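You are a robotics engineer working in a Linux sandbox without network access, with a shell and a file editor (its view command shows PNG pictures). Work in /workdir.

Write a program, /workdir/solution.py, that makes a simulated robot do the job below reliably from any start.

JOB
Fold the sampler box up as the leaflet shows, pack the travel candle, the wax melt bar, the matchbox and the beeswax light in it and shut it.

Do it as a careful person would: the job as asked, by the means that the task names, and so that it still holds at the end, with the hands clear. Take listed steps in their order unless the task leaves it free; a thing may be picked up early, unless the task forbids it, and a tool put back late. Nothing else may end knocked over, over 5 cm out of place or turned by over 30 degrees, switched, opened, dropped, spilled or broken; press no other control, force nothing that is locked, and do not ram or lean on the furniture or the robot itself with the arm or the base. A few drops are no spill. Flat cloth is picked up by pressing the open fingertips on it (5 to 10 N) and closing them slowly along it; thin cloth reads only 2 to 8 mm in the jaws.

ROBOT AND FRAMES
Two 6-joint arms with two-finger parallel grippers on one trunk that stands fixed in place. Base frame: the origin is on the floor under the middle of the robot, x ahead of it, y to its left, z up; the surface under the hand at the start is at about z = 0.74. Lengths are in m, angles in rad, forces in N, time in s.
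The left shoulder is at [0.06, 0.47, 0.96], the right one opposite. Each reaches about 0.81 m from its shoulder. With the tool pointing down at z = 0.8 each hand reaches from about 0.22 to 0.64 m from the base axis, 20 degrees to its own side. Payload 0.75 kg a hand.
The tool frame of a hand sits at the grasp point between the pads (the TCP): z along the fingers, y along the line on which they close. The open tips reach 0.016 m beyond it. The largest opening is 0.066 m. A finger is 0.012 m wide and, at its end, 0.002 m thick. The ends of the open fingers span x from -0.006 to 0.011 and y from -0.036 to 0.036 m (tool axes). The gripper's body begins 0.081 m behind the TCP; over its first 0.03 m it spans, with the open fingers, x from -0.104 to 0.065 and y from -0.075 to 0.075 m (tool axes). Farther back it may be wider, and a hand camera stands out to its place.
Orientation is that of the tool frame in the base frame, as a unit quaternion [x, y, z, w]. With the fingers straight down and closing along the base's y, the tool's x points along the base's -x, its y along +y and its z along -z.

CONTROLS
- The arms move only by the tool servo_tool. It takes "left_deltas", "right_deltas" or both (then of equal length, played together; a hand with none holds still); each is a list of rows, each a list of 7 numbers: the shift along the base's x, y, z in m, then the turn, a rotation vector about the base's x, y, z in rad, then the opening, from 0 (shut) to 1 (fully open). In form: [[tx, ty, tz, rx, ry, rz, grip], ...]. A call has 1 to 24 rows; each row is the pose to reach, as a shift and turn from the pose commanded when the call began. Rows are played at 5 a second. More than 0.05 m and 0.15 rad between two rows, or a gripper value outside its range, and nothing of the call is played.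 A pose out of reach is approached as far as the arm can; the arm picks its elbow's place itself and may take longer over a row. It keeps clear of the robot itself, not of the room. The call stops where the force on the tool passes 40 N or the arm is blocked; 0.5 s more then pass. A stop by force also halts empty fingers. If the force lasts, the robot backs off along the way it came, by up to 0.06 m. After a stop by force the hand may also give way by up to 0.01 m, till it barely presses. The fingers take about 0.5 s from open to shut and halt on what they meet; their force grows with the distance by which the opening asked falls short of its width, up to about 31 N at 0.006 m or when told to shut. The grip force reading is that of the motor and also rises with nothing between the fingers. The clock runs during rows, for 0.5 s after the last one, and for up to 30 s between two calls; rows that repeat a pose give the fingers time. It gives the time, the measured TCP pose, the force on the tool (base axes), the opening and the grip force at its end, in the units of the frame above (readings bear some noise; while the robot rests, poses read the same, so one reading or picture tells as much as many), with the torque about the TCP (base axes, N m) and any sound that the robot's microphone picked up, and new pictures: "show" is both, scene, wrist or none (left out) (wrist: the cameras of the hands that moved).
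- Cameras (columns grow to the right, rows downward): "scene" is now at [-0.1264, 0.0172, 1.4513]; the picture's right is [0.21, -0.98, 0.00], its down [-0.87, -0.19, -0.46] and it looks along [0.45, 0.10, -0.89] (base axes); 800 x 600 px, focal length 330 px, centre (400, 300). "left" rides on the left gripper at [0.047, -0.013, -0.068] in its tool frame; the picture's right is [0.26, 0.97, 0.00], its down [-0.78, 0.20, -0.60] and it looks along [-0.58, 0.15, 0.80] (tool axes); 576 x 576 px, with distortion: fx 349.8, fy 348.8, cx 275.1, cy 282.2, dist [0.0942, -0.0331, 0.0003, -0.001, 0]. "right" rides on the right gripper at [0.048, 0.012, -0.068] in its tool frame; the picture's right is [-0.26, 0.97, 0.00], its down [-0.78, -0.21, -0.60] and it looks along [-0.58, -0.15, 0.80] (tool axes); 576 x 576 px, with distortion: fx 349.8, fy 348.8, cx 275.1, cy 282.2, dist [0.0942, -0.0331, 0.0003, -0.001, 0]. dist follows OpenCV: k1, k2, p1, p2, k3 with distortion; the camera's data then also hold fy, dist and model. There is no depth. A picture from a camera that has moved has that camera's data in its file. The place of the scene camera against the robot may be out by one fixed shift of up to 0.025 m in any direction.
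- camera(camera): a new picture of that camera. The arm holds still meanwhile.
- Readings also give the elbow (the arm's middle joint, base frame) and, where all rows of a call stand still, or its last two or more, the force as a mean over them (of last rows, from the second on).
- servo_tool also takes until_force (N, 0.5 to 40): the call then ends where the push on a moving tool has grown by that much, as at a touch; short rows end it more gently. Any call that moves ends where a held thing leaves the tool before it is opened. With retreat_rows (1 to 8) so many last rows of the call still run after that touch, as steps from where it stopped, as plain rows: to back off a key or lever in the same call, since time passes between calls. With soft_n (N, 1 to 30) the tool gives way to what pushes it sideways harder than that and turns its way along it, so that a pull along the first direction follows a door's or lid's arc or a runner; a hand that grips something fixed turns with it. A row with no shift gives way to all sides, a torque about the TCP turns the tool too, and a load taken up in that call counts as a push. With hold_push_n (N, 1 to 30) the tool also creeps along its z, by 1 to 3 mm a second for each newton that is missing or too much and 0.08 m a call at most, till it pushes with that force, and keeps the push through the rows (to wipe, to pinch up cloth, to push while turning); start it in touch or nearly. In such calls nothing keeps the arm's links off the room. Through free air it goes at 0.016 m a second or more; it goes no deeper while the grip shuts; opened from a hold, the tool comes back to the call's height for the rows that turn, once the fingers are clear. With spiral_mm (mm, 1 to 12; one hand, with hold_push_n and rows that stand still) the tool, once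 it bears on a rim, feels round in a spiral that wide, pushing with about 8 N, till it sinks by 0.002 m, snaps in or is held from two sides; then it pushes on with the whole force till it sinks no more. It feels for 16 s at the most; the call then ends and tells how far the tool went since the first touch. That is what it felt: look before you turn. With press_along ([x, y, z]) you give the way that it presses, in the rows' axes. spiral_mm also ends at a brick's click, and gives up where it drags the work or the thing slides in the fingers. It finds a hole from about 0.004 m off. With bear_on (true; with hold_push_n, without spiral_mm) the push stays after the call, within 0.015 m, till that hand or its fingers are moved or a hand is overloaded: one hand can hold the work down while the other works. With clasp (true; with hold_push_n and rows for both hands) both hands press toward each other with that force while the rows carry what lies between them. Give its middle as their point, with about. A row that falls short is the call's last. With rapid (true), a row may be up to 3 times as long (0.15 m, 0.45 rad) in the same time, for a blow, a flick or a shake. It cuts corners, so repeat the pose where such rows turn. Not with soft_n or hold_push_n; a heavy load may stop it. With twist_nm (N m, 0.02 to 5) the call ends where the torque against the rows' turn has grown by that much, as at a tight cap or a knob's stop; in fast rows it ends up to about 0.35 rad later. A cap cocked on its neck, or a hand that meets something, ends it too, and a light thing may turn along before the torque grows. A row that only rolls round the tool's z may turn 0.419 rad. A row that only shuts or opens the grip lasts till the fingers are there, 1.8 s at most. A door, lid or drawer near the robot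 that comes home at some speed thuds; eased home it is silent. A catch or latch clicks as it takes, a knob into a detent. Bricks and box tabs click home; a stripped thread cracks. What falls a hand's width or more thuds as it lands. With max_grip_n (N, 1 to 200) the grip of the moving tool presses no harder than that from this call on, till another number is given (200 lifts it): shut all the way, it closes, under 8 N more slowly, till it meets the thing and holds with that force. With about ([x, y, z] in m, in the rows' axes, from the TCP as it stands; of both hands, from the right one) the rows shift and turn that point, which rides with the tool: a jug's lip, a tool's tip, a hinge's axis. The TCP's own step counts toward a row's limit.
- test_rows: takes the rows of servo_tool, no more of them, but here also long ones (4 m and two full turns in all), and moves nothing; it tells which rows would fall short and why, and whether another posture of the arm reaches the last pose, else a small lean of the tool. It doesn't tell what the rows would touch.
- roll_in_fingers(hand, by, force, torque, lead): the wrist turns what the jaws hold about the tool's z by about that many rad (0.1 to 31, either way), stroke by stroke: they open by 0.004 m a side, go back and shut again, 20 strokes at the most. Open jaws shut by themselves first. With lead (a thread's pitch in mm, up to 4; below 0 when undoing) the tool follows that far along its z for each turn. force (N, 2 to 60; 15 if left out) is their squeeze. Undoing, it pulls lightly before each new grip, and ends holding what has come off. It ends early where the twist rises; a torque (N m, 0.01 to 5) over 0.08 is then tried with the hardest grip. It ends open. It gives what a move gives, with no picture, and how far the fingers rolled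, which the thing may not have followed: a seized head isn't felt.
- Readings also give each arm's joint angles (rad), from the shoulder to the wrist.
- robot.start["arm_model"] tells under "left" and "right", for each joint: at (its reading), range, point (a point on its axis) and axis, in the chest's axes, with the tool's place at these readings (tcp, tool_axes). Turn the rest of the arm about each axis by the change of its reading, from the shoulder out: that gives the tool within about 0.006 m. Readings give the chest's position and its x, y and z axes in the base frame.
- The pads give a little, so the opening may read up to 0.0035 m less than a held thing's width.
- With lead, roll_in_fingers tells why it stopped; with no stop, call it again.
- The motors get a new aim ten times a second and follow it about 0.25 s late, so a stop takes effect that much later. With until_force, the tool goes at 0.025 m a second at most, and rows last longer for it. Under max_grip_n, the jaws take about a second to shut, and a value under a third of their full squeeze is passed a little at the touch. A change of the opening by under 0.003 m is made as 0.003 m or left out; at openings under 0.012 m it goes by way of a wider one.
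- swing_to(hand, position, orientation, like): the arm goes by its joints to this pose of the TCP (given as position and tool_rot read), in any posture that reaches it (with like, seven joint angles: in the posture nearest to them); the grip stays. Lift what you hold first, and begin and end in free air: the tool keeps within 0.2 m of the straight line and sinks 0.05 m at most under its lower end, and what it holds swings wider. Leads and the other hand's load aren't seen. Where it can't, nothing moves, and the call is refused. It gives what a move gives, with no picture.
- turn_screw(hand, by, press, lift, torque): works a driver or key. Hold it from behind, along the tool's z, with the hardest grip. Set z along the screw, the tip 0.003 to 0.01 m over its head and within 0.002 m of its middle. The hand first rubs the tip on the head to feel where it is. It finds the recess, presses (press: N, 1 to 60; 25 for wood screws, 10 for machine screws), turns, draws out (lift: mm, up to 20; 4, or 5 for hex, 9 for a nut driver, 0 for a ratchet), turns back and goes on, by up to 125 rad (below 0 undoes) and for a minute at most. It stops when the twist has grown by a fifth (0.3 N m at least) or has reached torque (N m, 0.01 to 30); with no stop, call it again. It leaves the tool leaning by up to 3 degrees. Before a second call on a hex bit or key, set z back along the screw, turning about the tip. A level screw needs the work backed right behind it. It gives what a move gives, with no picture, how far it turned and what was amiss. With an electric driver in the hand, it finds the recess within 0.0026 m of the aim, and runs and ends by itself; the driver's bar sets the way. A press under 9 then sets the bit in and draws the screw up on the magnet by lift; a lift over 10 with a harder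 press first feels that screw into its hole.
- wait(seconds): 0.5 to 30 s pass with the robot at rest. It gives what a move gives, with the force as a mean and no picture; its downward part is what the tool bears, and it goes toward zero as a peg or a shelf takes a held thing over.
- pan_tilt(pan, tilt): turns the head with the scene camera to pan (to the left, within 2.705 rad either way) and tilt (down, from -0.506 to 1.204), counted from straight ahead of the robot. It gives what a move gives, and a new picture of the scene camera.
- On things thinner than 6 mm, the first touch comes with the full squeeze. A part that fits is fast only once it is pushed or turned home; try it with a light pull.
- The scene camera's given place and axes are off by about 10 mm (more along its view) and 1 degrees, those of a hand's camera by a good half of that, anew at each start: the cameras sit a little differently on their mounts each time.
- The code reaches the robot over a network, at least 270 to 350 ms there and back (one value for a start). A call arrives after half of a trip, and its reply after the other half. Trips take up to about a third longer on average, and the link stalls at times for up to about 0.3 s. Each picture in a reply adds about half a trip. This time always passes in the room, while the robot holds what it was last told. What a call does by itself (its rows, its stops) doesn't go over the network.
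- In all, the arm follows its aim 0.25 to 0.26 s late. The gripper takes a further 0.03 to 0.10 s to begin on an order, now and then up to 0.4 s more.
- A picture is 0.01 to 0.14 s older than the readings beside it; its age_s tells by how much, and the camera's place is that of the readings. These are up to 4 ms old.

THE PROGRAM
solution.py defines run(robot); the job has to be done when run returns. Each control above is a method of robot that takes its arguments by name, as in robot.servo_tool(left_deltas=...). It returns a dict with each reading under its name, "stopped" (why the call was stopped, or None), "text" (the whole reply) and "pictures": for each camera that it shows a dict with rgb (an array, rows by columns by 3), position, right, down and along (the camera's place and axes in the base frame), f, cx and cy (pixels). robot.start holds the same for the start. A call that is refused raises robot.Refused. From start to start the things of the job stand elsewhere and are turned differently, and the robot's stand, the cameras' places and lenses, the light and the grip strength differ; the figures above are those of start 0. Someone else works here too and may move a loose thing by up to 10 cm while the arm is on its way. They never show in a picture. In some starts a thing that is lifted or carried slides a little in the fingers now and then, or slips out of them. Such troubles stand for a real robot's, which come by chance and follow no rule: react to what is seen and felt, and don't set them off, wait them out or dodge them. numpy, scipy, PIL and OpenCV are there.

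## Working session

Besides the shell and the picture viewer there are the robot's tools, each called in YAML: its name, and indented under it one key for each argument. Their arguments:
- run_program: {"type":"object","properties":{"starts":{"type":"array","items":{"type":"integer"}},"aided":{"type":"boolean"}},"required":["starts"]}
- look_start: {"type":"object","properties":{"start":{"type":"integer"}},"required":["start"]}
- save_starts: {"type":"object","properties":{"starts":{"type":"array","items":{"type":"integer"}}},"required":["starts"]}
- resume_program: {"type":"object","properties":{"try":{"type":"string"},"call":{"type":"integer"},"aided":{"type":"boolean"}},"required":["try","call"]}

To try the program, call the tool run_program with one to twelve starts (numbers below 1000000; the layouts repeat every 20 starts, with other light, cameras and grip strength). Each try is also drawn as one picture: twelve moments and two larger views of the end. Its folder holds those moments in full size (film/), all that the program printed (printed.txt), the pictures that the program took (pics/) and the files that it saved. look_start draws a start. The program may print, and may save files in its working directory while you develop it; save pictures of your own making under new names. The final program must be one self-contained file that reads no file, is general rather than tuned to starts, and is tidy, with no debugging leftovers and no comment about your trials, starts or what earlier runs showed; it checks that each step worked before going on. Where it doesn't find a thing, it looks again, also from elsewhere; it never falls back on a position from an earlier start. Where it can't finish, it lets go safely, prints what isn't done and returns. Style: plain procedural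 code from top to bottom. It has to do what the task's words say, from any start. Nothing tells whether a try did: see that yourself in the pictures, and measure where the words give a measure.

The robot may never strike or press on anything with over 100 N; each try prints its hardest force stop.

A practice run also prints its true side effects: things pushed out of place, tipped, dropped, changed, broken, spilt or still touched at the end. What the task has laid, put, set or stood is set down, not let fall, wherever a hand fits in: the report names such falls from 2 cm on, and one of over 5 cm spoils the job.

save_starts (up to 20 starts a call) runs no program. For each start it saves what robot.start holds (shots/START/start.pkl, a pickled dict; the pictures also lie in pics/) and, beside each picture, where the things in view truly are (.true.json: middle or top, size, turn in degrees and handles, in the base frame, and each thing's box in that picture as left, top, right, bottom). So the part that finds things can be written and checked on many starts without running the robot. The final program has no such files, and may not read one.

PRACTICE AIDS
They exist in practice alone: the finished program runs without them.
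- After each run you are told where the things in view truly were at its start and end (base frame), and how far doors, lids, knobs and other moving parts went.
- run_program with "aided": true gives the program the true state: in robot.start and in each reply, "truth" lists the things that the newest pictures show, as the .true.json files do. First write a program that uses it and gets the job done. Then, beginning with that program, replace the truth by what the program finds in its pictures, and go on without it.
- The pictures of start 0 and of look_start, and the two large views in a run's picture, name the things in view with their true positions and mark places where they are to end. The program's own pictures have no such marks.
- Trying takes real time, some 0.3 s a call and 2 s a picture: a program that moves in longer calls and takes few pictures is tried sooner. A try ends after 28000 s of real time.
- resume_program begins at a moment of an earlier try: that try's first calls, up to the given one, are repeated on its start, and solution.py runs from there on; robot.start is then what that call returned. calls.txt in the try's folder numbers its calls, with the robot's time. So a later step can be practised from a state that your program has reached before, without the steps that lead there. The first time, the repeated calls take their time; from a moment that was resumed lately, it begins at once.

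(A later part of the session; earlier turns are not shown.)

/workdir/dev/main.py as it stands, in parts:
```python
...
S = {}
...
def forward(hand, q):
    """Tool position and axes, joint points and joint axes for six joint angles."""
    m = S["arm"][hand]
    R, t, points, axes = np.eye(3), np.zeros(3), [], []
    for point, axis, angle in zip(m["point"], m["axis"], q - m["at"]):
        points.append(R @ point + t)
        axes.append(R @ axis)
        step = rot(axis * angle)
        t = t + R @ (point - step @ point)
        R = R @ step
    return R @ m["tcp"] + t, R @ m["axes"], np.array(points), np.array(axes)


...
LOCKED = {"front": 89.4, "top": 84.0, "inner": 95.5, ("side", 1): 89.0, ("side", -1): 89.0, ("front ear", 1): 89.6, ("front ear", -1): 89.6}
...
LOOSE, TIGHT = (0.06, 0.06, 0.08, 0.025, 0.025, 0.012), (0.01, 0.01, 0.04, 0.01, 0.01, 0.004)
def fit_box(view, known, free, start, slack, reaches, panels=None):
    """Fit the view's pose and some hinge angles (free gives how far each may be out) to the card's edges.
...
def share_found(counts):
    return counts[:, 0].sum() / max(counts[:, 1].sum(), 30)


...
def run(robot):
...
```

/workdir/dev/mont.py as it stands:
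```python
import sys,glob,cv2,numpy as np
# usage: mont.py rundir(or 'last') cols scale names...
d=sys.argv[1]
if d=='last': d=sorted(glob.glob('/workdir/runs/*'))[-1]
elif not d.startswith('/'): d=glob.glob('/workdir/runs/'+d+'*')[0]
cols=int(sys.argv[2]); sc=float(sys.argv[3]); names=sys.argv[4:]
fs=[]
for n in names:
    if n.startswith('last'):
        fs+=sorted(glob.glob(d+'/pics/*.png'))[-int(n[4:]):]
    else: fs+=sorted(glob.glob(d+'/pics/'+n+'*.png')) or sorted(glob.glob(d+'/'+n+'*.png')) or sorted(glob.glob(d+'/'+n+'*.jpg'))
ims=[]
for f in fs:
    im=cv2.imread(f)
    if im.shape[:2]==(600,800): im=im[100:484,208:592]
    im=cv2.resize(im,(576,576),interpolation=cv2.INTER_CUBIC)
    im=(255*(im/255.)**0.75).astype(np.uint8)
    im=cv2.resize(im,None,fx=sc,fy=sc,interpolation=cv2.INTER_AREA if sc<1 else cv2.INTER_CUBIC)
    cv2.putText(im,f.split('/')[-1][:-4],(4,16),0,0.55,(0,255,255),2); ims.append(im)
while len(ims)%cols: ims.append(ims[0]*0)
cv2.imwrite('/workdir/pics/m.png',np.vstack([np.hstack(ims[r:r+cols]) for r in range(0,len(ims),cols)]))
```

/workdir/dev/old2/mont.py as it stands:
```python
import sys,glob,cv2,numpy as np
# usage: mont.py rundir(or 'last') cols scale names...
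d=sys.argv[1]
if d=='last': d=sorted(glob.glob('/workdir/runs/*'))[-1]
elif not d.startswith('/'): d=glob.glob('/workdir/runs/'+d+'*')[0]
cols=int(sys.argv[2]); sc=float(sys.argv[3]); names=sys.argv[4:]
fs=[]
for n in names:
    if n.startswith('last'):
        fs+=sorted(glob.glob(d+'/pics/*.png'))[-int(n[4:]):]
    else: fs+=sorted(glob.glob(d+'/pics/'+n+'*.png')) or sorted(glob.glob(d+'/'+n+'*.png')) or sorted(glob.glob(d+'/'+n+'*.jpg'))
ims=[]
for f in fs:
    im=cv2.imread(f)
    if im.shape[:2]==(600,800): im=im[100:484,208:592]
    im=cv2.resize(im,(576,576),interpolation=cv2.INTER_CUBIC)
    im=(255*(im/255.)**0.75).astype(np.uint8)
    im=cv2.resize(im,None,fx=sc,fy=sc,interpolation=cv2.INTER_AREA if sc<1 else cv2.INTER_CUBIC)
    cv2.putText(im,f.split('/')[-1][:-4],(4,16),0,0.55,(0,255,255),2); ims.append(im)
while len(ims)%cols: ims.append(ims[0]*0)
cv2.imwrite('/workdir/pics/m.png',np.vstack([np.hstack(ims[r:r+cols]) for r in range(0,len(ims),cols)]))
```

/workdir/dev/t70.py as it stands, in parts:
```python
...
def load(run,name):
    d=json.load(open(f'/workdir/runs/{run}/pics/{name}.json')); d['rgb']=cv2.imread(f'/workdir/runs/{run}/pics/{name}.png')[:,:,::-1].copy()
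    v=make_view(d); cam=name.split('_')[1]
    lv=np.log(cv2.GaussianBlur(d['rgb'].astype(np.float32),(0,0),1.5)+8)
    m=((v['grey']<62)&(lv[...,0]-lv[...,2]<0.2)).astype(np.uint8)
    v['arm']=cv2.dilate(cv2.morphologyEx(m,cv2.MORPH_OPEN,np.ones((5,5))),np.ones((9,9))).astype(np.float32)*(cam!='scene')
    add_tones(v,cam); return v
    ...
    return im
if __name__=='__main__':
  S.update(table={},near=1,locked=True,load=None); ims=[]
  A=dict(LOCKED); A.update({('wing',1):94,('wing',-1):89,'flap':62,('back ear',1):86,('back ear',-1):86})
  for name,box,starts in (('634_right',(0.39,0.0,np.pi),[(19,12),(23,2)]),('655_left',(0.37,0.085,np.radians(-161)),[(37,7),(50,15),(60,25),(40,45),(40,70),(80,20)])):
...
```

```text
truly, at the start (base frame, m): sampler box middle [0.33, 0.031, 0.741], turned 175.0 degrees; travel candle middle [0.303, -0.377, 0.75], turned 62.0 degrees; sampler box inside top [0.33, 0.029, 0.743], turned 175.0 degrees; wax melt bar middle [0.657, -0.252, 0.749], turned 48.0 degrees; matchbox middle [0.478, -0.328, 0.748], turned -47.0 degrees; beeswax light middle [0.55, 0.284, 0.749], turned 149.0 degrees; sampler box right side middle [0.219, 0.04, 0.741], turned to 0.0 degrees (shut 90.0, open 0.0); sampler box front wall middle [0.339, 0.137, 0.741], turned to -0.0 degrees (shut 90.0, open 0.0); sampler box right front ear middle [0.228, 0.147, 0.741], turned to -0.0 degrees (shut 90.0, open 0.0); sampler box wall top middle [0.341, 0.164, 0.741], turned to -0.0 degrees (shut 90.0, open 0.0); sampler box lid middle [0.313, -0.176, 0.741], turned to 0.0 degrees (shut 90.0, open 0.0); sampler box left lid wing middle [0.414, -0.187, 0.741], turned to 0.0 degrees (shut 90.0, open 0.0); sampler box lid flap middle [0.305, -0.272, 0.741], turned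 to 0.0 degrees (shut 90.0, open 0.0); sampler box inner wall middle [0.343, 0.192, 0.741], turned to 0.0 degrees (shut 90.0, open 0.0); sampler box back wall middle [0.321, -0.075, 0.741], turned to -0.0 degrees (shut 90.0, open 0.0); sampler box right back ear middle [0.211, -0.066, 0.741], turned to 0.0 degrees (shut 90.0, open 0.0)
truly, at the end (base frame, m): sampler box middle [0.389, 0.015, 0.741], turned -179.0 degrees; fan vane middle [0.362, 0.655, 0.764], turned 0.0 degrees; fan vane middle [0.362, 0.71, 0.764], turned 0.0 degrees; fan vane middle [0.527, 0.655, 0.764], turned 0.0 degrees; sampler box wall top middle [0.386, 0.094, 0.791], turned to 86.8 degrees (shut 90.0, open 0.0); fan vane middle [0.362, 0.765, 0.764], turned 0.0 degrees; fan vane middle [0.527, 0.71, 0.764], turned 0.0 degrees; sampler box front wall middle [0.386, 0.097, 0.766], turned to 89.4 degrees (shut 90.0, open 0.0); sampler box right front ear middle [0.329, 0.092, 0.766], turned to 89.6 degrees (shut 90.0, open 0.0); sampler box inner wall middle [0.387, 0.09, 0.767], turned to 92.3 degrees (shut 90.0, open 0.0); sampler box lid flap middle [0.387, 0.086, 0.767], turned to 88.7 degrees (shut 90.0, open 0.0); fan vane middle [0.527, 0.765, 0.764], turned 0.0 degrees
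truly, parts that move: sampler box right side turns from 90 (shut) to 0 (open) degrees: 0 at the start, 0 to 145 on the way, 89.3 at the end; sampler box front wall turns from 90 (shut) to 0 (open) degrees: -0 at the start, -0.3 to 90.9 on the way, 89.4 at the end; sampler box right front ear turns from 90 (shut) to 0 (open) degrees: -0 at the start, -24.2 to 143 on the way, 89.6 at the end; sampler box wall top turns from 90 (shut) to 0 (open) degrees: -0 at the start, -0.3 to 98.5 on the way, 86.8 at the end; sampler box lid turns from 90 (shut) to 0 (open) degrees: 0 at the start, -0.5 to 91.5 on the way, 91.5 at the end; sampler box left lid wing turns from 90 (shut) to 0 (open) degrees: 0 at the start, 0 to 160.4 on the way, 93 at the end; sampler box lid flap turns from 90 (shut) to 0 (open) degrees: 0 at the start, 0 to 107.3 on the way, 88.7 at the end; sampler box inner wall turns from 90 (shut) to 0 (open) degrees: 0 at the start, -0.9 to 107.1 on the way, 92.3 at the end
raise sides: the move was stopped: stopped in row 9 (left hand): the force on the tool passed its limit at 40 N (the readings are from after the stop); the commanded pose is now the measured one
The box is folded, packed and shut.

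start 79: the program ran to its end; ended at 1424 s after 626 calls; force stops 0; side effects: none; picture: runs/129_start79/film.png
truly, at the start (base frame, m): sampler box middle [0.451, 0.063, 0.741], turned 169.0 degrees; travel candle middle [0.278, -0.337, 0.75], turned -94.0 degrees; sampler box inside top [0.451, 0.061, 0.743], turned 169.0 degrees; wax melt bar middle [0.376, -0.341, 0.749], turned -71.0 degrees; matchbox middle [0.551, -0.286, 0.748], turned 131.0 degrees; beeswax light middle [0.501, 0.318, 0.749], turned 9.0 degrees; sampler box right side middle [0.342, 0.085, 0.741], turned to 0.0 degrees (shut 90.0, open 0.0); sampler box right front ear middle [0.364, 0.19, 0.741], turned to -0.0 degrees (shut 90.0, open 0.0); sampler box right back ear middle [0.322, -0.019, 0.741], turned to 0.0 degrees (shut 90.0, open 0.0); sampler box right lid wing middle [0.311, -0.124, 0.741], turned to 0.0 degrees (shut 90.0, open 0.0); sampler box front wall middle [0.472, 0.167, 0.741], turned to -0.0 degrees (shut 90.0, open 0.0); sampler box back wall middle [0.43, -0.042, 0.741], turned to -0.0 degrees (shut 90.0, open 0.0); sampler box lid middle [0.41, -0.141, 0.741], turned to 0.0 degrees (shut 90.0, open 0.0); sampler box lid flap middle [0.391, -0.235, 0.741], turned to 0.0 degrees (shut 90.0, open 0.0); sampler box wall top middle [0.478, 0.194, 0.741], turned to -0.0 degrees (shut 90.0, open 0.0); sampler box inner wall middle [0.483, 0.221, 0.741], turned to 0.0 degrees (shut 90.0, open 0.0)
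truly, at the end (base frame, m): sampler box middle [0.378, 0.031, 0.741], turned -174.0 degrees; fan vane middle [0.412, 0.705, 0.764], turned 0.0 degrees; sampler box wall top middle [0.37, 0.109, 0.791], turned to 86.9 degrees (shut 90.0, open 0.0); fan vane middle [0.412, 0.76, 0.764], turned 0.0 degrees; sampler box front wall middle [0.37, 0.112, 0.766], turned to 89.4 degrees (shut 90.0, open 0.0); sampler box right front ear middle [0.313, 0.103, 0.766], turned to 89.6 degrees (shut 90.0, open 0.0); sampler box inner wall middle [0.37, 0.105, 0.767], turned to 92.3 degrees (shut 90.0, open 0.0); sampler box lid flap middle [0.371, 0.101, 0.765], turned to 85.5 degrees (shut 90.0, open 0.0); fan vane middle [0.577, 0.705, 0.764], turned 0.0 degrees
truly, parts that move: sampler box right side turns from 90 (shut) to 0 (open) degrees: 0 at the start, 0 to 145.8 on the way, 89.6 at the end; sampler box right front ear turns from 90 (shut) to 0 (open) degrees: -0 at the start, -26.3 to 143.4 on the way, 89.6 at the end; sampler box right back ear turns from 90 (shut) to 0 (open) degrees: 0 at the start, -26.2 to 141 on the way, 89.4 at the end; sampler box right lid wing turns from 90 (shut) to 0 (open) degrees: 0 at the start, 0 to 163.7 on the way, 96.6 at the end; sampler box front wall turns from 90 (shut) to 0 (open) degrees: -0 at the start, -0.1 to 90.6 on the way, 89.4 at the end; sampler box back wall turns from 90 (shut) to 0 (open) degrees: -0 at the start, -1.4 to 90.5 on the way, 87.8 at the end; sampler box lid turns from 90 (shut) to 0 (open) degrees: 0 at the start, -0.2 to 94.3 on the way, 94.3 at the end; sampler box lid flap turns from 90 (shut) to 0 (open) degrees: 0 at the start, 0 to 108.1 on the way, 85.5 at the end
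The box is folded, packed and shut.

start 80: the program ran to its end; ended at 1505 s after 641 calls; force stops 0; side effects: none; picture: runs/129_start80/film.png
truly, at the start (base frame, m): sampler box middle [0.471, 0.061, 0.741], turned -177.0 degrees; travel candle middle [0.411, -0.321, 0.75], turned 121.0 degrees; sampler box inside top [0.471, 0.06, 0.743], turned -177.0 degrees; wax melt bar middle [0.516, -0.34, 0.749], turned 89.0 degrees; matchbox middle [0.609, -0.269, 0.748], turned -123.0 degrees; beeswax light middle [0.419, 0.372, 0.749], turned -26.0 degrees; sampler box right lid wing middle [0.382, -0.154, 0.741], turned to 0.0 degrees (shut 90.0, open 0.0); sampler box lid middle [0.482, -0.146, 0.741], turned to 0.0 degrees (shut 90.0, open 0.0); sampler box lid flap middle [0.487, -0.242, 0.741], turned to 0.0 degrees (shut 90.0, open 0.0); sampler box right back ear middle [0.366, -0.05, 0.741], turned to 0.0 degrees (shut 90.0, open 0.0); sampler box back wall middle [0.476, -0.045, 0.741], turned to -0.0 degrees (shut 90.0, open 0.0); sampler box left lid wing middle [0.583, -0.143, 0.741], turned to 0.0 degrees (shut 90.0, open 0.0); sampler box right side middle [0.36, 0.055, 0.741], turned to 0.0 degrees (shut 90.0, open 0.0); sampler box right front ear middle [0.354, 0.163, 0.741], turned to -0.0 degrees (shut 90.0, open 0.0); sampler box left back ear middle [0.587, -0.038, 0.741], turned to 0.0 degrees (shut 90.0, open 0.0); sampler box front wall middle [0.465, 0.168, 0.741], turned to -0.0 degrees (shut 90.0, open 0.0)
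truly, at the end (base frame, m): sampler box middle [0.397, 0.024, 0.741], turned -175.0 degrees; fan vane middle [0.412, 0.705, 0.764], turned 0.0 degrees; sampler box wall top middle [0.39, 0.102, 0.791], turned to 86.2 degrees (shut 90.0, open 0.0); fan vane middle [0.412, 0.76, 0.764], turned 0.0 degrees; sampler box front wall middle [0.39, 0.106, 0.766], turned to 89.4 degrees (shut 90.0, open 0.0); sampler box right front ear middle [0.333, 0.097, 0.766], turned to 89.6 degrees (shut 90.0, open 0.0); sampler box inner wall middle [0.39, 0.098, 0.767], turned to 92.9 degrees (shut 90.0, open 0.0); sampler box lid flap middle [0.39, 0.095, 0.766], turned to 88.2 degrees (shut 90.0, open 0.0); fan vane middle [0.577, 0.705, 0.764], turned 0.0 degrees
truly, parts that move: sampler box right lid wing turns from 90 (shut) to 0 (open) degrees: 0 at the start, 0 to 153.4 on the way, 89.2 at the end; sampler box lid turns from 90 (shut) to 0 (open) degrees: 0 at the start, -0.2 to 91.9 on the way, 91.9 at the end; sampler box lid flap turns from 90 (shut) to 0 (open) degrees: 0 at the start, 0 to 107.7 on the way, 88.2 at the end; sampler box right back ear turns from 90 (shut) to 0 (open) degrees: 0 at the start, -30.4 to 139.9 on the way, 89.6 at the end; sampler box back wall turns from 90 (shut) to 0 (open) degrees: -0 at the start, -1.2 to 90.5 on the way, 89.7 at the end; sampler box left lid wing turns from 90 (shut) to 0 (open) degrees: 0 at the start, 0 to 155.7 on the way, 92.2 at the end; sampler box right side turns from 90 (shut) to 0 (open) degrees: 0 at the start, 0 to 147.5 on the way, 89.4 at the end; sampler box right front ear turns from 90 (shut) to 0 (open) degrees: -0 at the start, -30.5 to 144.7 on the way, 89.6 at the end
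clear away: the move was stopped: stopped in row 6 (right hand): the held thing left the tool; the commanded pose is now the measured one
The box is folded, packed and shut.
```

```bash
cd /workdir/dev; for s in 73 74; do ls ../runs/129_start$s/pics/*.png | tail -48 | xargs -n1 basename | sed 's/.png//' | tr '\n' ' '; echo; done
```

```text
610_left 613_right 616_left 624_right 640_right 643_left 663_scene 665_scene 667_left 675_left 678_right 681_left 694_scene 696_scene 698_left 699_left 709_left 712_right 715_left 733_scene 735_scene 737_left 738_left 746_left 749_right 752_left 765_scene 767_scene 769_left 770_left 778_left 781_right 784_left 800_scene 802_scene 804_left 813_left 816_right 819_left 833_scene 835_scene 837_left 838_left 849_left 852_right 855_left 874_scene 876_scene 
559_left 564_left 567_right 570_left 573_right 583_left 597_left 600_right 617_right 618_right 622_scene 624_scene 626_right 634_right 637_left 640_right 655_right 659_scene 661_scene 663_right 671_scene 673_scene 675_right 677_right 678_right 684_right 685_right 691_right 700_scene 702_scene 704_right 705_right 711_right 717_right 725_scene 727_scene 729_right 730_right 736_right 742_right 750_scene 752_scene 754_right 755_right 761_right 767_right 775_scene 777_scene 
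```

```bash
cd /workdir/dev; python mont.py 129_start73 4 0.65 613 624 640 643 663 667 675 678 681 694 712 733; cp ../pics/m.png ../pics/m73.png; python mont.py 129_start74 4 0.65 567 573 583 597 600 617 618 622 637 655 659 663; cp ../pics/m.png ../pics/m74.png
```

```text
(no output)
```

View /workdir/pics/m73.png

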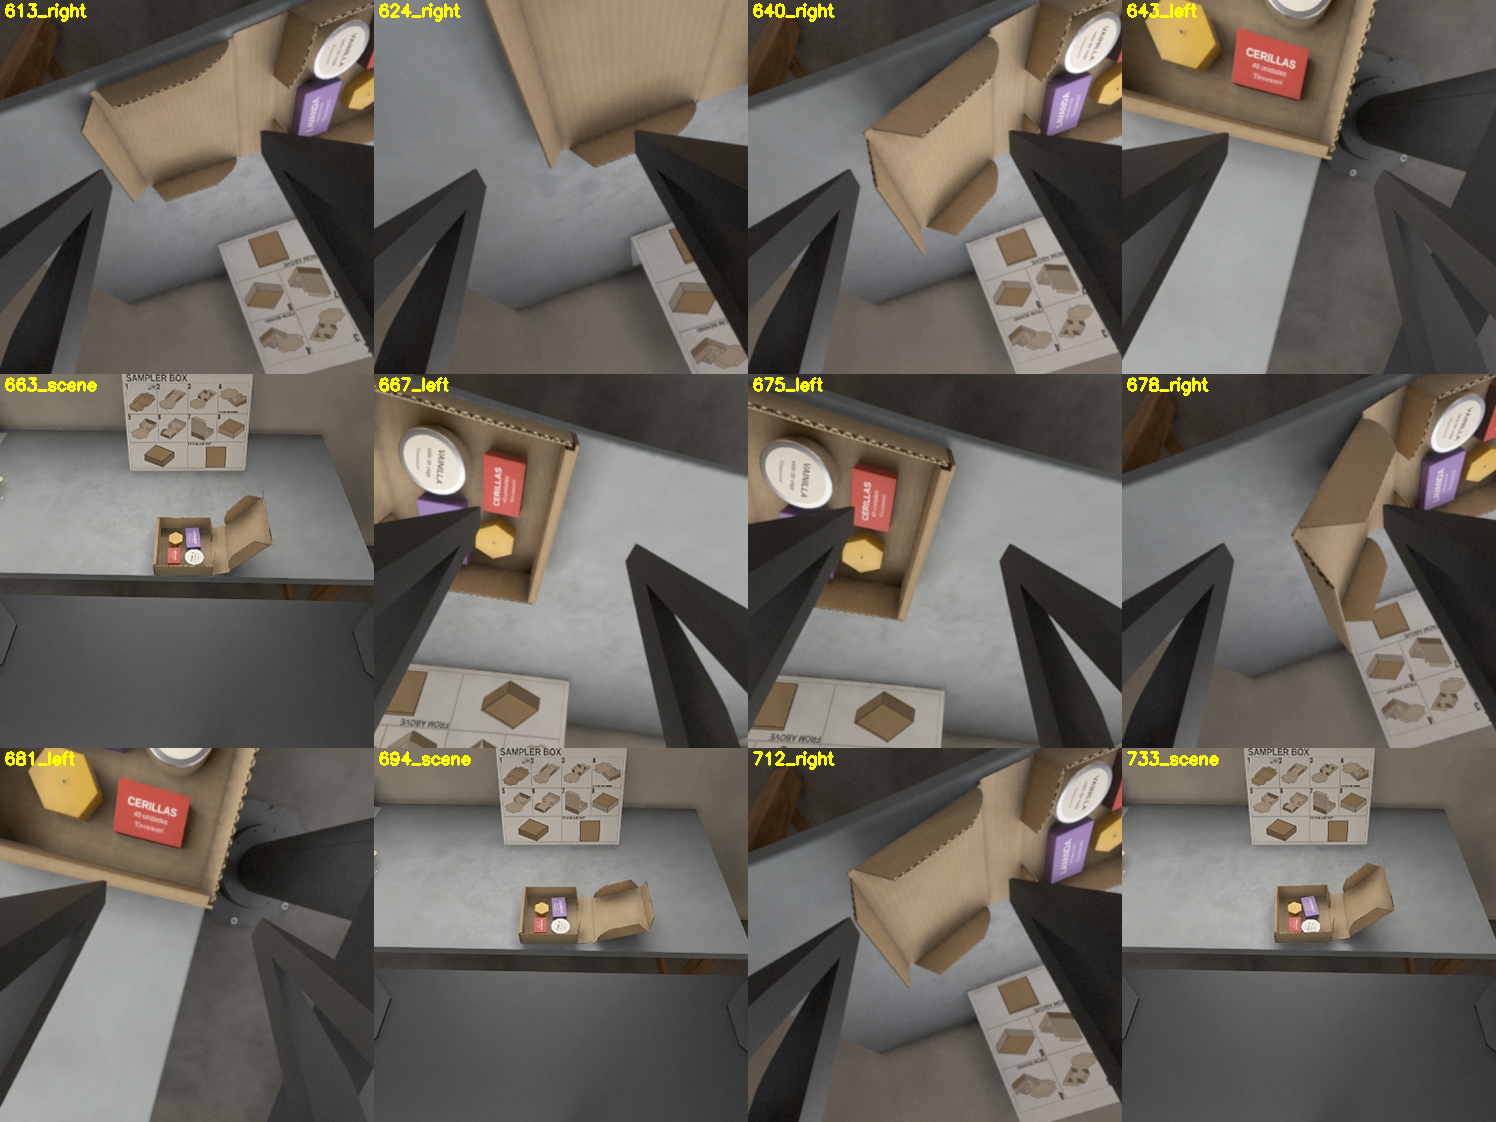

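View /workdir/pics/m74.png

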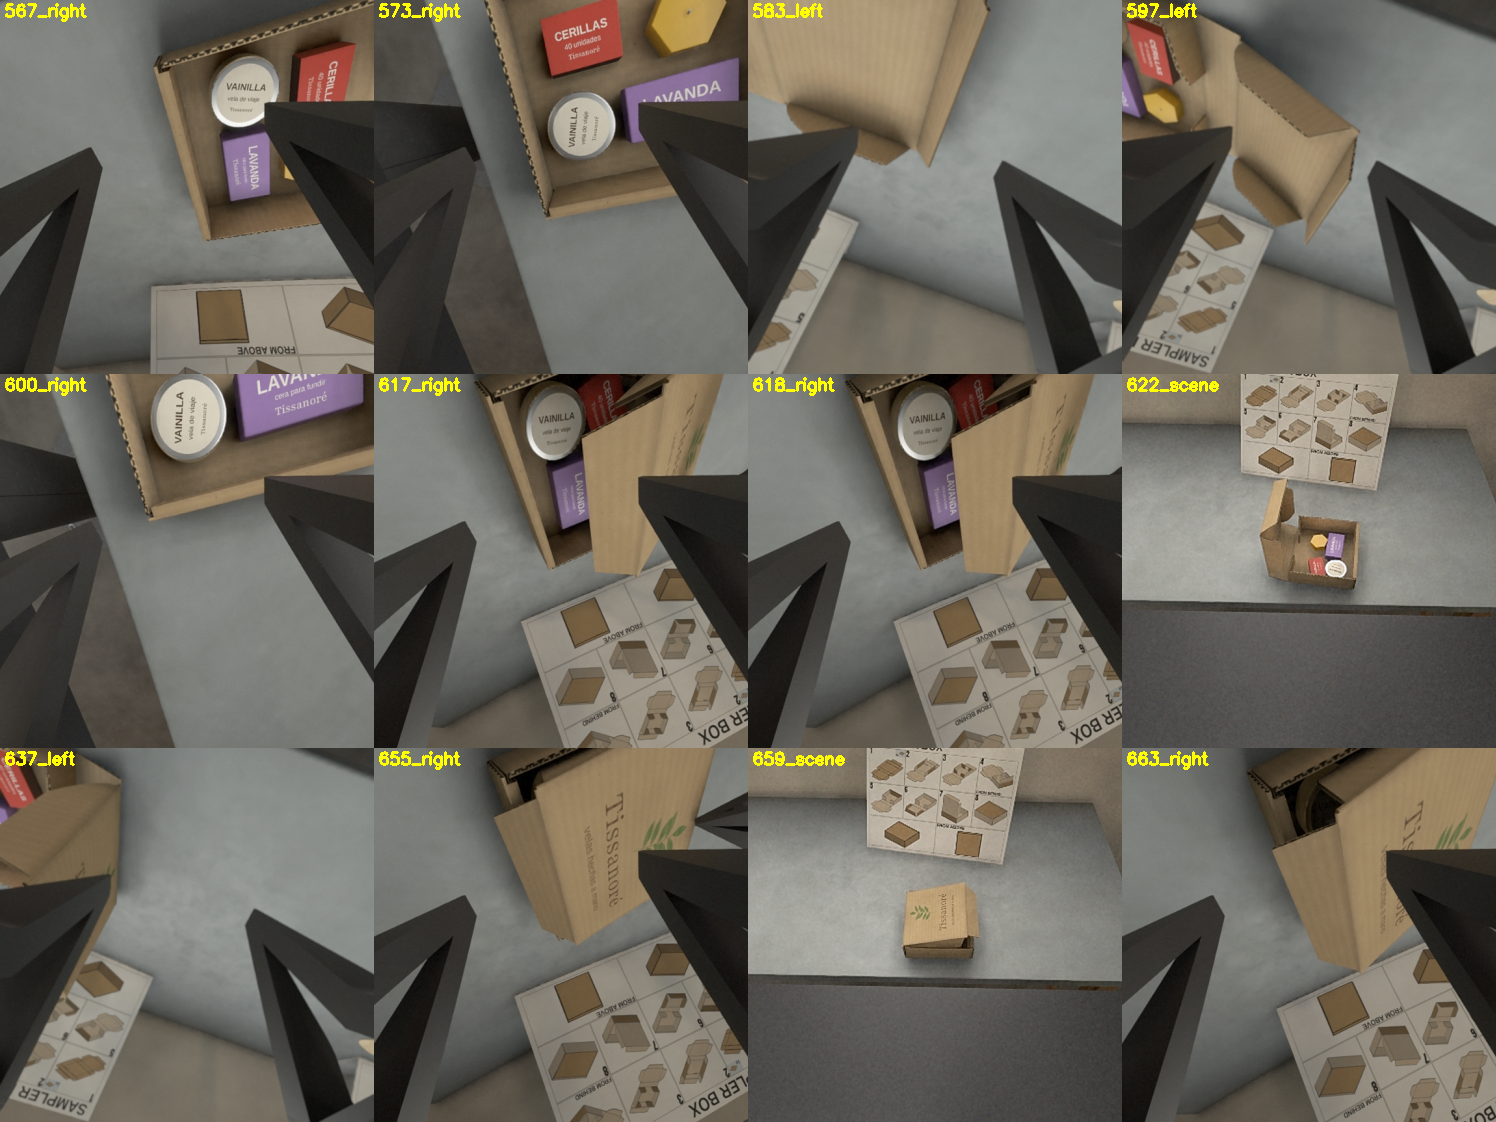

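```bash
cd /workdir/dev; cat > t76.py <<'E'
from t70 import *
import glob,os
from multiprocessing import Pool
A0=dict(LOCKED); A0.update({('wing',1):92,('wing',-1):91,'flap':61,('back ear',1):86,('back ear',-1):86})
def fit(run,name,n,starts,loose,y=0.0):
    v=load(run,name); res=[]
    for b,l in starts:
        S['box']=np.array([0.39,y*n,np.pi*(n>0)]); a=dict(A0,back=b,lid=l); S['angles']=a
        x=fit_box(v,a,{},np.zeros(6),LOOSE,(40,30,30,22,22,15,10,6,4,3,2))[0]
        res.append(fit_box(v,a,{k:8. for k in loose},x,LOOSE,(20,15,10,8,5,3,2)))
    r=max(res,key=merit); return f"{name[:3]} {share_found(r[2]):.2f} "+' '.join(f"{str(k)[:9]}={r[1][k]:.0f}".replace("('wing', ",'w') for k in loose)
def job(run):
    n=-1 if int(run.split('start')[1])%20 in(1,12,14) else 1
    S.update(table={},near=n,locked=True,load=None); f,b=('left','right') if n>0 else ('right','left')
    names=sorted(os.path.basename(p)[:-4] for p in glob.glob(f'/workdir/runs/{run}/pics/*.png'))
    # first raise view: b camera high and near the robot
    idx=[i for i,nm in enumerate(names) if nm.endswith(b) and int(nm[:3])>480 and (lambda d:d['position'][2]>0.965 and d['position'][0]<0.25 and 0.12<abs(d['position'][1])<0.3)(json.load(open(f'/workdir/runs/{run}/pics/{nm}.json')))]
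    i=idx[1]; rest=[]
    for nm in names[i+2:]:
        if nm.endswith('scene'): break
        rest.append(nm)
    out=fit(run,names[i],n,[(19,12),(22,2),(15,19)],('back','lid',('wing',1),('wing',-1)))
    if rest: out+=f' | {len(rest)} '+fit(run,rest[0],n,[(89,65),(89,55),(85,45),(75,60)],('back','lid','flap'),0.015)
    return run+' '+out
if __name__=='__main__':
    runs=sorted(os.path.basename(p) for p in glob.glob('/workdir/runs/12[89]_*') if not p.endswith('128_start69'))
    with Pool(2) as P:
        for l in P.imap(job,runs): print(l,flush=True)
E
OMP_NUM_THREADS=1 timeout 280 python t76.py
```

```text
128_start48 615 0.85 back=21 lid=9 w=91 w=86 | 2 633 0.71 back=87 lid=62 flap=61
128_start60 653 0.82 back=20 lid=9 w=92 w=87 | 2 674 0.73 back=93 lid=59 flap=62
128_start61 741 0.76 back=13 lid=19 w=95 w=92 | 2 760 0.91 back=91 lid=66 flap=68
128_start62 651 0.84 back=21 lid=7 w=95 w=86 | 2 670 0.78 back=92 lid=61 flap=60
128_start63 634 0.81 back=23 lid=0 w=92 w=90 | 1 655 0.54 back=84 lid=44 flap=66
128_start64 635 0.89 back=23 lid=1 w=92 w=85 | 2 655 0.81 back=94 lid=61 flap=64
128_start65 724 0.84 back=21 lid=9 w=90 w=90 | 2 743 0.92 back=91 lid=66 flap=61
128_start66 601 0.81 back=17 lid=10 w=89 w=89 | 2 622 0.86 back=91 lid=61 flap=61
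128_start67 657 0.79 back=21 lid=4 w=91 w=87 | 2 678 0.72 back=95 lid=58 flap=64
128_start68 607 0.87 back=22 lid=9 w=93 w=86 | 2 629 0.55 back=93 lid=59 flap=70
128_start70 658 0.87 back=19 lid=13 w=91 w=88 | 2 680 0.76 back=94 lid=63 flap=64
129_start63 661 0.81 back=16 lid=15 w=89 w=92 | 2 679 0.62 back=98 lid=49 flap=47
129_start69 617 0.85 back=20 lid=9 w=91 w=89 | 2 635 0.73 back=94 lid=61 flap=63
129_start71 702 0.85 back=17 lid=10 w=94 w=90 | 2 722 0.85 back=91 lid=61 flap=61
129_start72 649 0.81 back=18 lid=9 w=89 w=93 | 3 668 0.92 back=90 lid=55 flap=60
129_start73 640 0.76 back=18 lid=13 w=92 w=92
129_start74 597 0.73 back=13 lid=12 w=95 w=93 | 2 617 0.53 back=77 lid=60 flap=66
129_start75 625 0.86 back=22 lid=5 w=90 w=87 | 2 645 0.89 back=92 lid=64 flap=62
129_start76 650 0.84 back=21 lid=8 w=94 w=89 | 2 672 0.88 back=90 lid=66 flap=57
129_start77 650 0.83 back=19 lid=11 w=95 w=92 | 3 669 0.93 back=91 lid=61 flap=65
129_start78 645 0.90 back=23 lid=0 w=95 w=91 | 3 665 0.81 back=93 lid=65 flap=60
129_start79 642 0.74 back=23 lid=6 w=98 w=90 | 3 663 0.89 back=91 lid=60 flap=59
129_start80 660 0.82 back=21 lid=11 w=91 w=90 | 3 681 0.87 back=91 lid=61 flap=57
```

```bash
cd /workdir; sed -n '/^def raise_lid(/,$p' dev/main.py
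```

```text
def raise_lid():
    f, b, n = roles()
    view = mm(115 * n, 220, 175), slant(-15 * n, -10, n * X)
    if angle_of("back") + angle_of("lid") < 105:
        bring(PACKING_AT)
    for _ in range(3):
        park(f)
        watch(b, *view, unknown={"back": (0, 90), "lid": (0, 90 if angle_of("lid") > 30 else 60)}, height=0.19)
        if spot("lid", mm(0, 283.5, 0), {})[2] > 0.035:
            return
        watch(f, mm(60 * n, -20, 120), slant(0, 20, Y))
        clamp(f, ("side", n), mm(128 * n, 30, 0), Y, 30, 10)
        watch(b, mm(30 * n, 300, 120), slant(-15 * n, -10, n * X), unknown={"flap": (30, 110)})
        lift_lid(b)
        unclamp(f)
    raise Failed("the lid does not come up")


def hold_tray():
    f, b, n = roles()
    watch(f, mm(60 * n, -80, 120), slant(0, 20, Y))
    clamp(f, ("side", n), mm(128 * n, -45, 0), Y, 40, 10)


def swing_lid():
    """Push the lid over the box till its wings are inside; one with a soft hinge is pushed low, so that it takes the back wall along."""
    f, b, n = roles()
    start, depth = angle_of("back") + 0.75 * angle_of("lid"), np.interp(angle_of("lid"), (5, 13), (62, 94))
    first, second = [[(lid_tip(angle, np.interp(angle - start, (0, 24), (62, depth))), 1.3 * polar(Y, angle + 90)) for angle in np.linspace(*span)]
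                     for span in ((start, 128, 23), (128, AJAR, 8))]
    hold_tray()
    travel(b, lid_tip(start, 62, 0.06), 0, 0.19)
    settle(b, lid_tip(start, 62, 0.01), 0.003)
    push(b, first)
    if np.linalg.norm(pose(b)[0] - first[-1][0][0]) > 0.013:
        withdraw(b, mm(0, 150, 20))
        unclamp(f)
        raise Failed("a wing of the lid has caught on the box")
    unclamp(f)
    park(f)
    push(b, second)
    S["angles"].update(BACK_UP, lid=AJAR - 92)


def pin_back():
    """Push the back wall upright and bear on it: a lid that has sprung open is too soft in its hinge to pull it up."""
    f, b, n = roles()

    def tip(back, gap=0.0):
        return at(spot("lid", np.array([0, LID_Y + 0.004, 0]), {"back": back}) + gap * Y, slant(0, -50, Y), 0, -Y)

    far, near = tip(angle_of("back"), 0.04), tip(angle_of("back"), 0.012)
    stroke = [(tip(back), -2 * Y) for back in np.linspace(angle_of("back"), 98, 16)]
    stroke += [(tip(96), -2 * Y - force * UP) for force in (2, 4, 6, 6)]
    hold_tray()
    travel(b, far, 0, 0.19)
    settle(b, near, 0.003)
    push(b, stroke)
    unclamp(f)
    S["angles"].update(BACK_UP, lid=angle_of("lid") + 6)


def corner_grip(total, flap, reach=23.0, gap=0.0):
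    """Pose with one fingertip on the lid and the other so many mm down the flap, for the sum of the back wall's and the lid's angles."""
    low = spot("flap", np.array([0.022 * S["near"], FLAP_Y + reach / 1000, 0]), {"lid": total - angle_of("back"), "flap": flap})
    lean_by = np.degrees(np.arcsin(reach * np.sin(np.radians(flap)) / 33)) + total - 180
    return pad(low + gap * unit([0, -1, 2.5]), slant(0, lean_by, S["near"] * X), 0.5, -Y)


def take_corner():
    """Take the lid over with the fingertips across its front edge."""
    f, b, n = roles()
    watch(f, mm(80 * n, -100, 150), slant(-15 * n, 20, n * X), unknown={"lid": (45, 80), "flap": (30, 100)}, height=0.15)
    total, flap = angle_of("back") + angle_of("lid"), angle_of("flap")
    if not 132 < total < 167:
        raise Failed("the lid has not come over the box")
    travel(f, corner_grip(total, flap, gap=0.035)[:2], 0.5, 0.15)
    settle(f, corner_grip(total, flap, gap=0.012)[:2], 0.002)
    stroke = [corner_grip(total, flap, gap=0.006)] + [corner_grip(angle, flap) for angle in np.linspace(total, AJAR + 2, 3 + int(abs(AJAR - total) / 3))]
    push(f, [(where, 0 * UP) for where in stroke + stroke[-1:]])
    S["angles"]["lid"] = AJAR + 2 - angle_of("back")


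def back_box():
    """Take the other hand off the lid and set its fingertips behind the box."""
    f, b, n = roles()
    R = lean(-90, 42)
    withdraw(b, mm(0, 50, 40))
    travel(b, at(mm(5 * n, 105, 40), R, 0.8), 0.8, 0.12)
    settle(b, at(mm(5 * n, 92, 40), R, 0.8), 0.002)
    push(b, [(at(mm(5 * n, y, 40), R, 0.8), 0 * UP) for y in (88, 85, 83, 83)])


def tuck_flap():
    """Bend the flap in with the outer fingertip and bring it down behind the front wall."""
    f = roles()[0]
    if not look(f):
        raise Failed("the box is not seen")
    keys = np.array([(AJAR + 2, angle_of("flap"), 23), (AJAR + 2, 92, 23), (161, 110, 23), (169, 108, 23), (175, 96, 10)])
    steps = np.vstack([np.linspace(one, two, 4, endpoint=False) for one, two in zip(keys, keys[1:])] + [keys[-1:]] * 2)
    push(f, [(corner_grip(*step), np.interp(k, (0, 5, 12, 16), (0, 0.8, 0.8, 0)) * Y - UP * (k > 12)) for k, step in enumerate(steps)])


def on_lid(total, lean_by):
    """Pose with the fingertip that is nearer to the hinge on the lid, for the sum of the back wall's and the lid's angles."""
    point = spot("lid", np.array([0.022 * S["near"], FLAP_Y - 0.029, 0]), {"lid": total - angle_of("back")})
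    return pad(point, slant(0, lean_by, S["near"] * X), 0.5, Y)


def press_lid():
    """Press a lid home whose flap is behind the front wall; tells whether it went all the way down."""
    f = roles()[0]
    keys = (175, 10, 1), (176.5, 5, 1), (178, 0, 2), (180, -4, 2), (181, -7, 3), (181, -7, 4), (181, -7, 4)
    push(f, [(on_lid(total, lean_by), -force * UP) for total, lean_by, force in keys])
    call("wait", seconds=5)
    above = pose(f)[0][2] - on_lid(*keys[-1][:2])[0][2]
    withdraw(f, 0.06 * UP)
    return above < 0.007


def lid_is_down():
    """Look closely at a lid that the scene camera shows over the box."""
    f, b, n = roles()
    watch(f, mm(80 * n, -100, 120), slant(-15 * n, 20, n * X), unknown={"lid": (60, 95)}, height=0.13)
    return angle_of("back") + angle_of("lid") > 175


def shut_lid():
    f, b, n = roles()
    pressed_home = False
    if angle_of("lid") < 80:
        raise_lid()
        if angle_of("lid") < 30:
            swing_lid()
            take_corner()
            back_box()
        else:
            pin_back()
            take_corner()
        tuck_flap()
        pressed_home = press_lid()
        withdraw(b, mm(0, 40, 40))
        guess_lid()
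    for _ in range(3):
        if angle_of("lid") < 70:
            raise Failed("the lid has sprung open")
        if lid_is_down() and pressed_home:
            return
        travel(f, on_lid(162, 0)[:2], 0.5, 0.12)
        pressed_home = press_lid()
    raise Failed("the lid stays ajar")


def guess_lid():
    """Tell roughly from the scene camera how a lid stands that has been let go."""
    step_aside()
    view = scene_view()

    def match(angles):
        S["angles"].update(zip(("back", "lid", "flap"), angles))
        place = find_box(view, S["box"], 0.15, 40)[0]
        return (flatten(view, likeness(view, "box"), place, 150, 0.003) * paint(shadow(view, box_parts(), place), place, 150, 0.003)).sum()

    match(max(((0, 0, 60), (20, 12, 60), (38, 8, 60), (45, 18, 60), (42, 44, 60), (47, 48, 60), (53, 50, 60), (70, 55, 60), (90, 90, 88)), key=match))


def recover():
    """Put down what is held, take both hands off the box and find everything again."""
    S["holding"] = {}
    if S["load"]:
        hand, name = S["load"]["hand"], S["load"]["name"]
        drive({hand: [pose(hand)]})
        if holds(hand, S["load"]["width"]):
            put_aside()
        else:
            S["fallen"].add(name)
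            S["load"], S["items"][name] = None, np.r_[pose(hand)[0][:2], 0]
    for hand in HANDS:
        release(hand, 0.014)
    if "back" in S["angles"]:
        guess_lid()
    if "room" in S:
        view, S["box"] = scene_box()
        survey(view, [name for name in ITEMS if name not in S["packed"]])


def attempt(robot, step, *arguments):
    """Do a step, starting it afresh where it fails; tells whether it got done."""
    for tries in range(TRIES):
        try:
            if tries:
                recover()
            step(*arguments)
            return True
        except (Failed, robot.Refused) as trouble:
            print(f"{step.__name__.replace('_', ' ')}: {trouble}")
    return False


STEPS = [("finding the blank and the things", find_blank),
         *[(f"moving the {name} out of the way", clear_away, name) for name in SLOTS],
         ("raising the sides", raise_sides),
         ("folding in the front ears", fold_ears, "front"),
         ("folding in the back ears", fold_ears, "back"),
         ("rolling the front wall", lock_front),
         ("folding the lid's wings and flap", fold_wings),
         *[(f"packing the {name}", pack, name) for name in SLOTS],
         ("shutting the lid", shut_lid)]


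def run(robot):
    begin(robot)
    for index, (_, *step) in enumerate(STEPS):
        if not attempt(robot, *step):
            attempt(robot, recover)
            print("Not done:", ", ".join(entry[0] for entry in STEPS[index:]))
            return
    attempt(robot, step_aside)
    print("The box is folded, packed and shut.")
```

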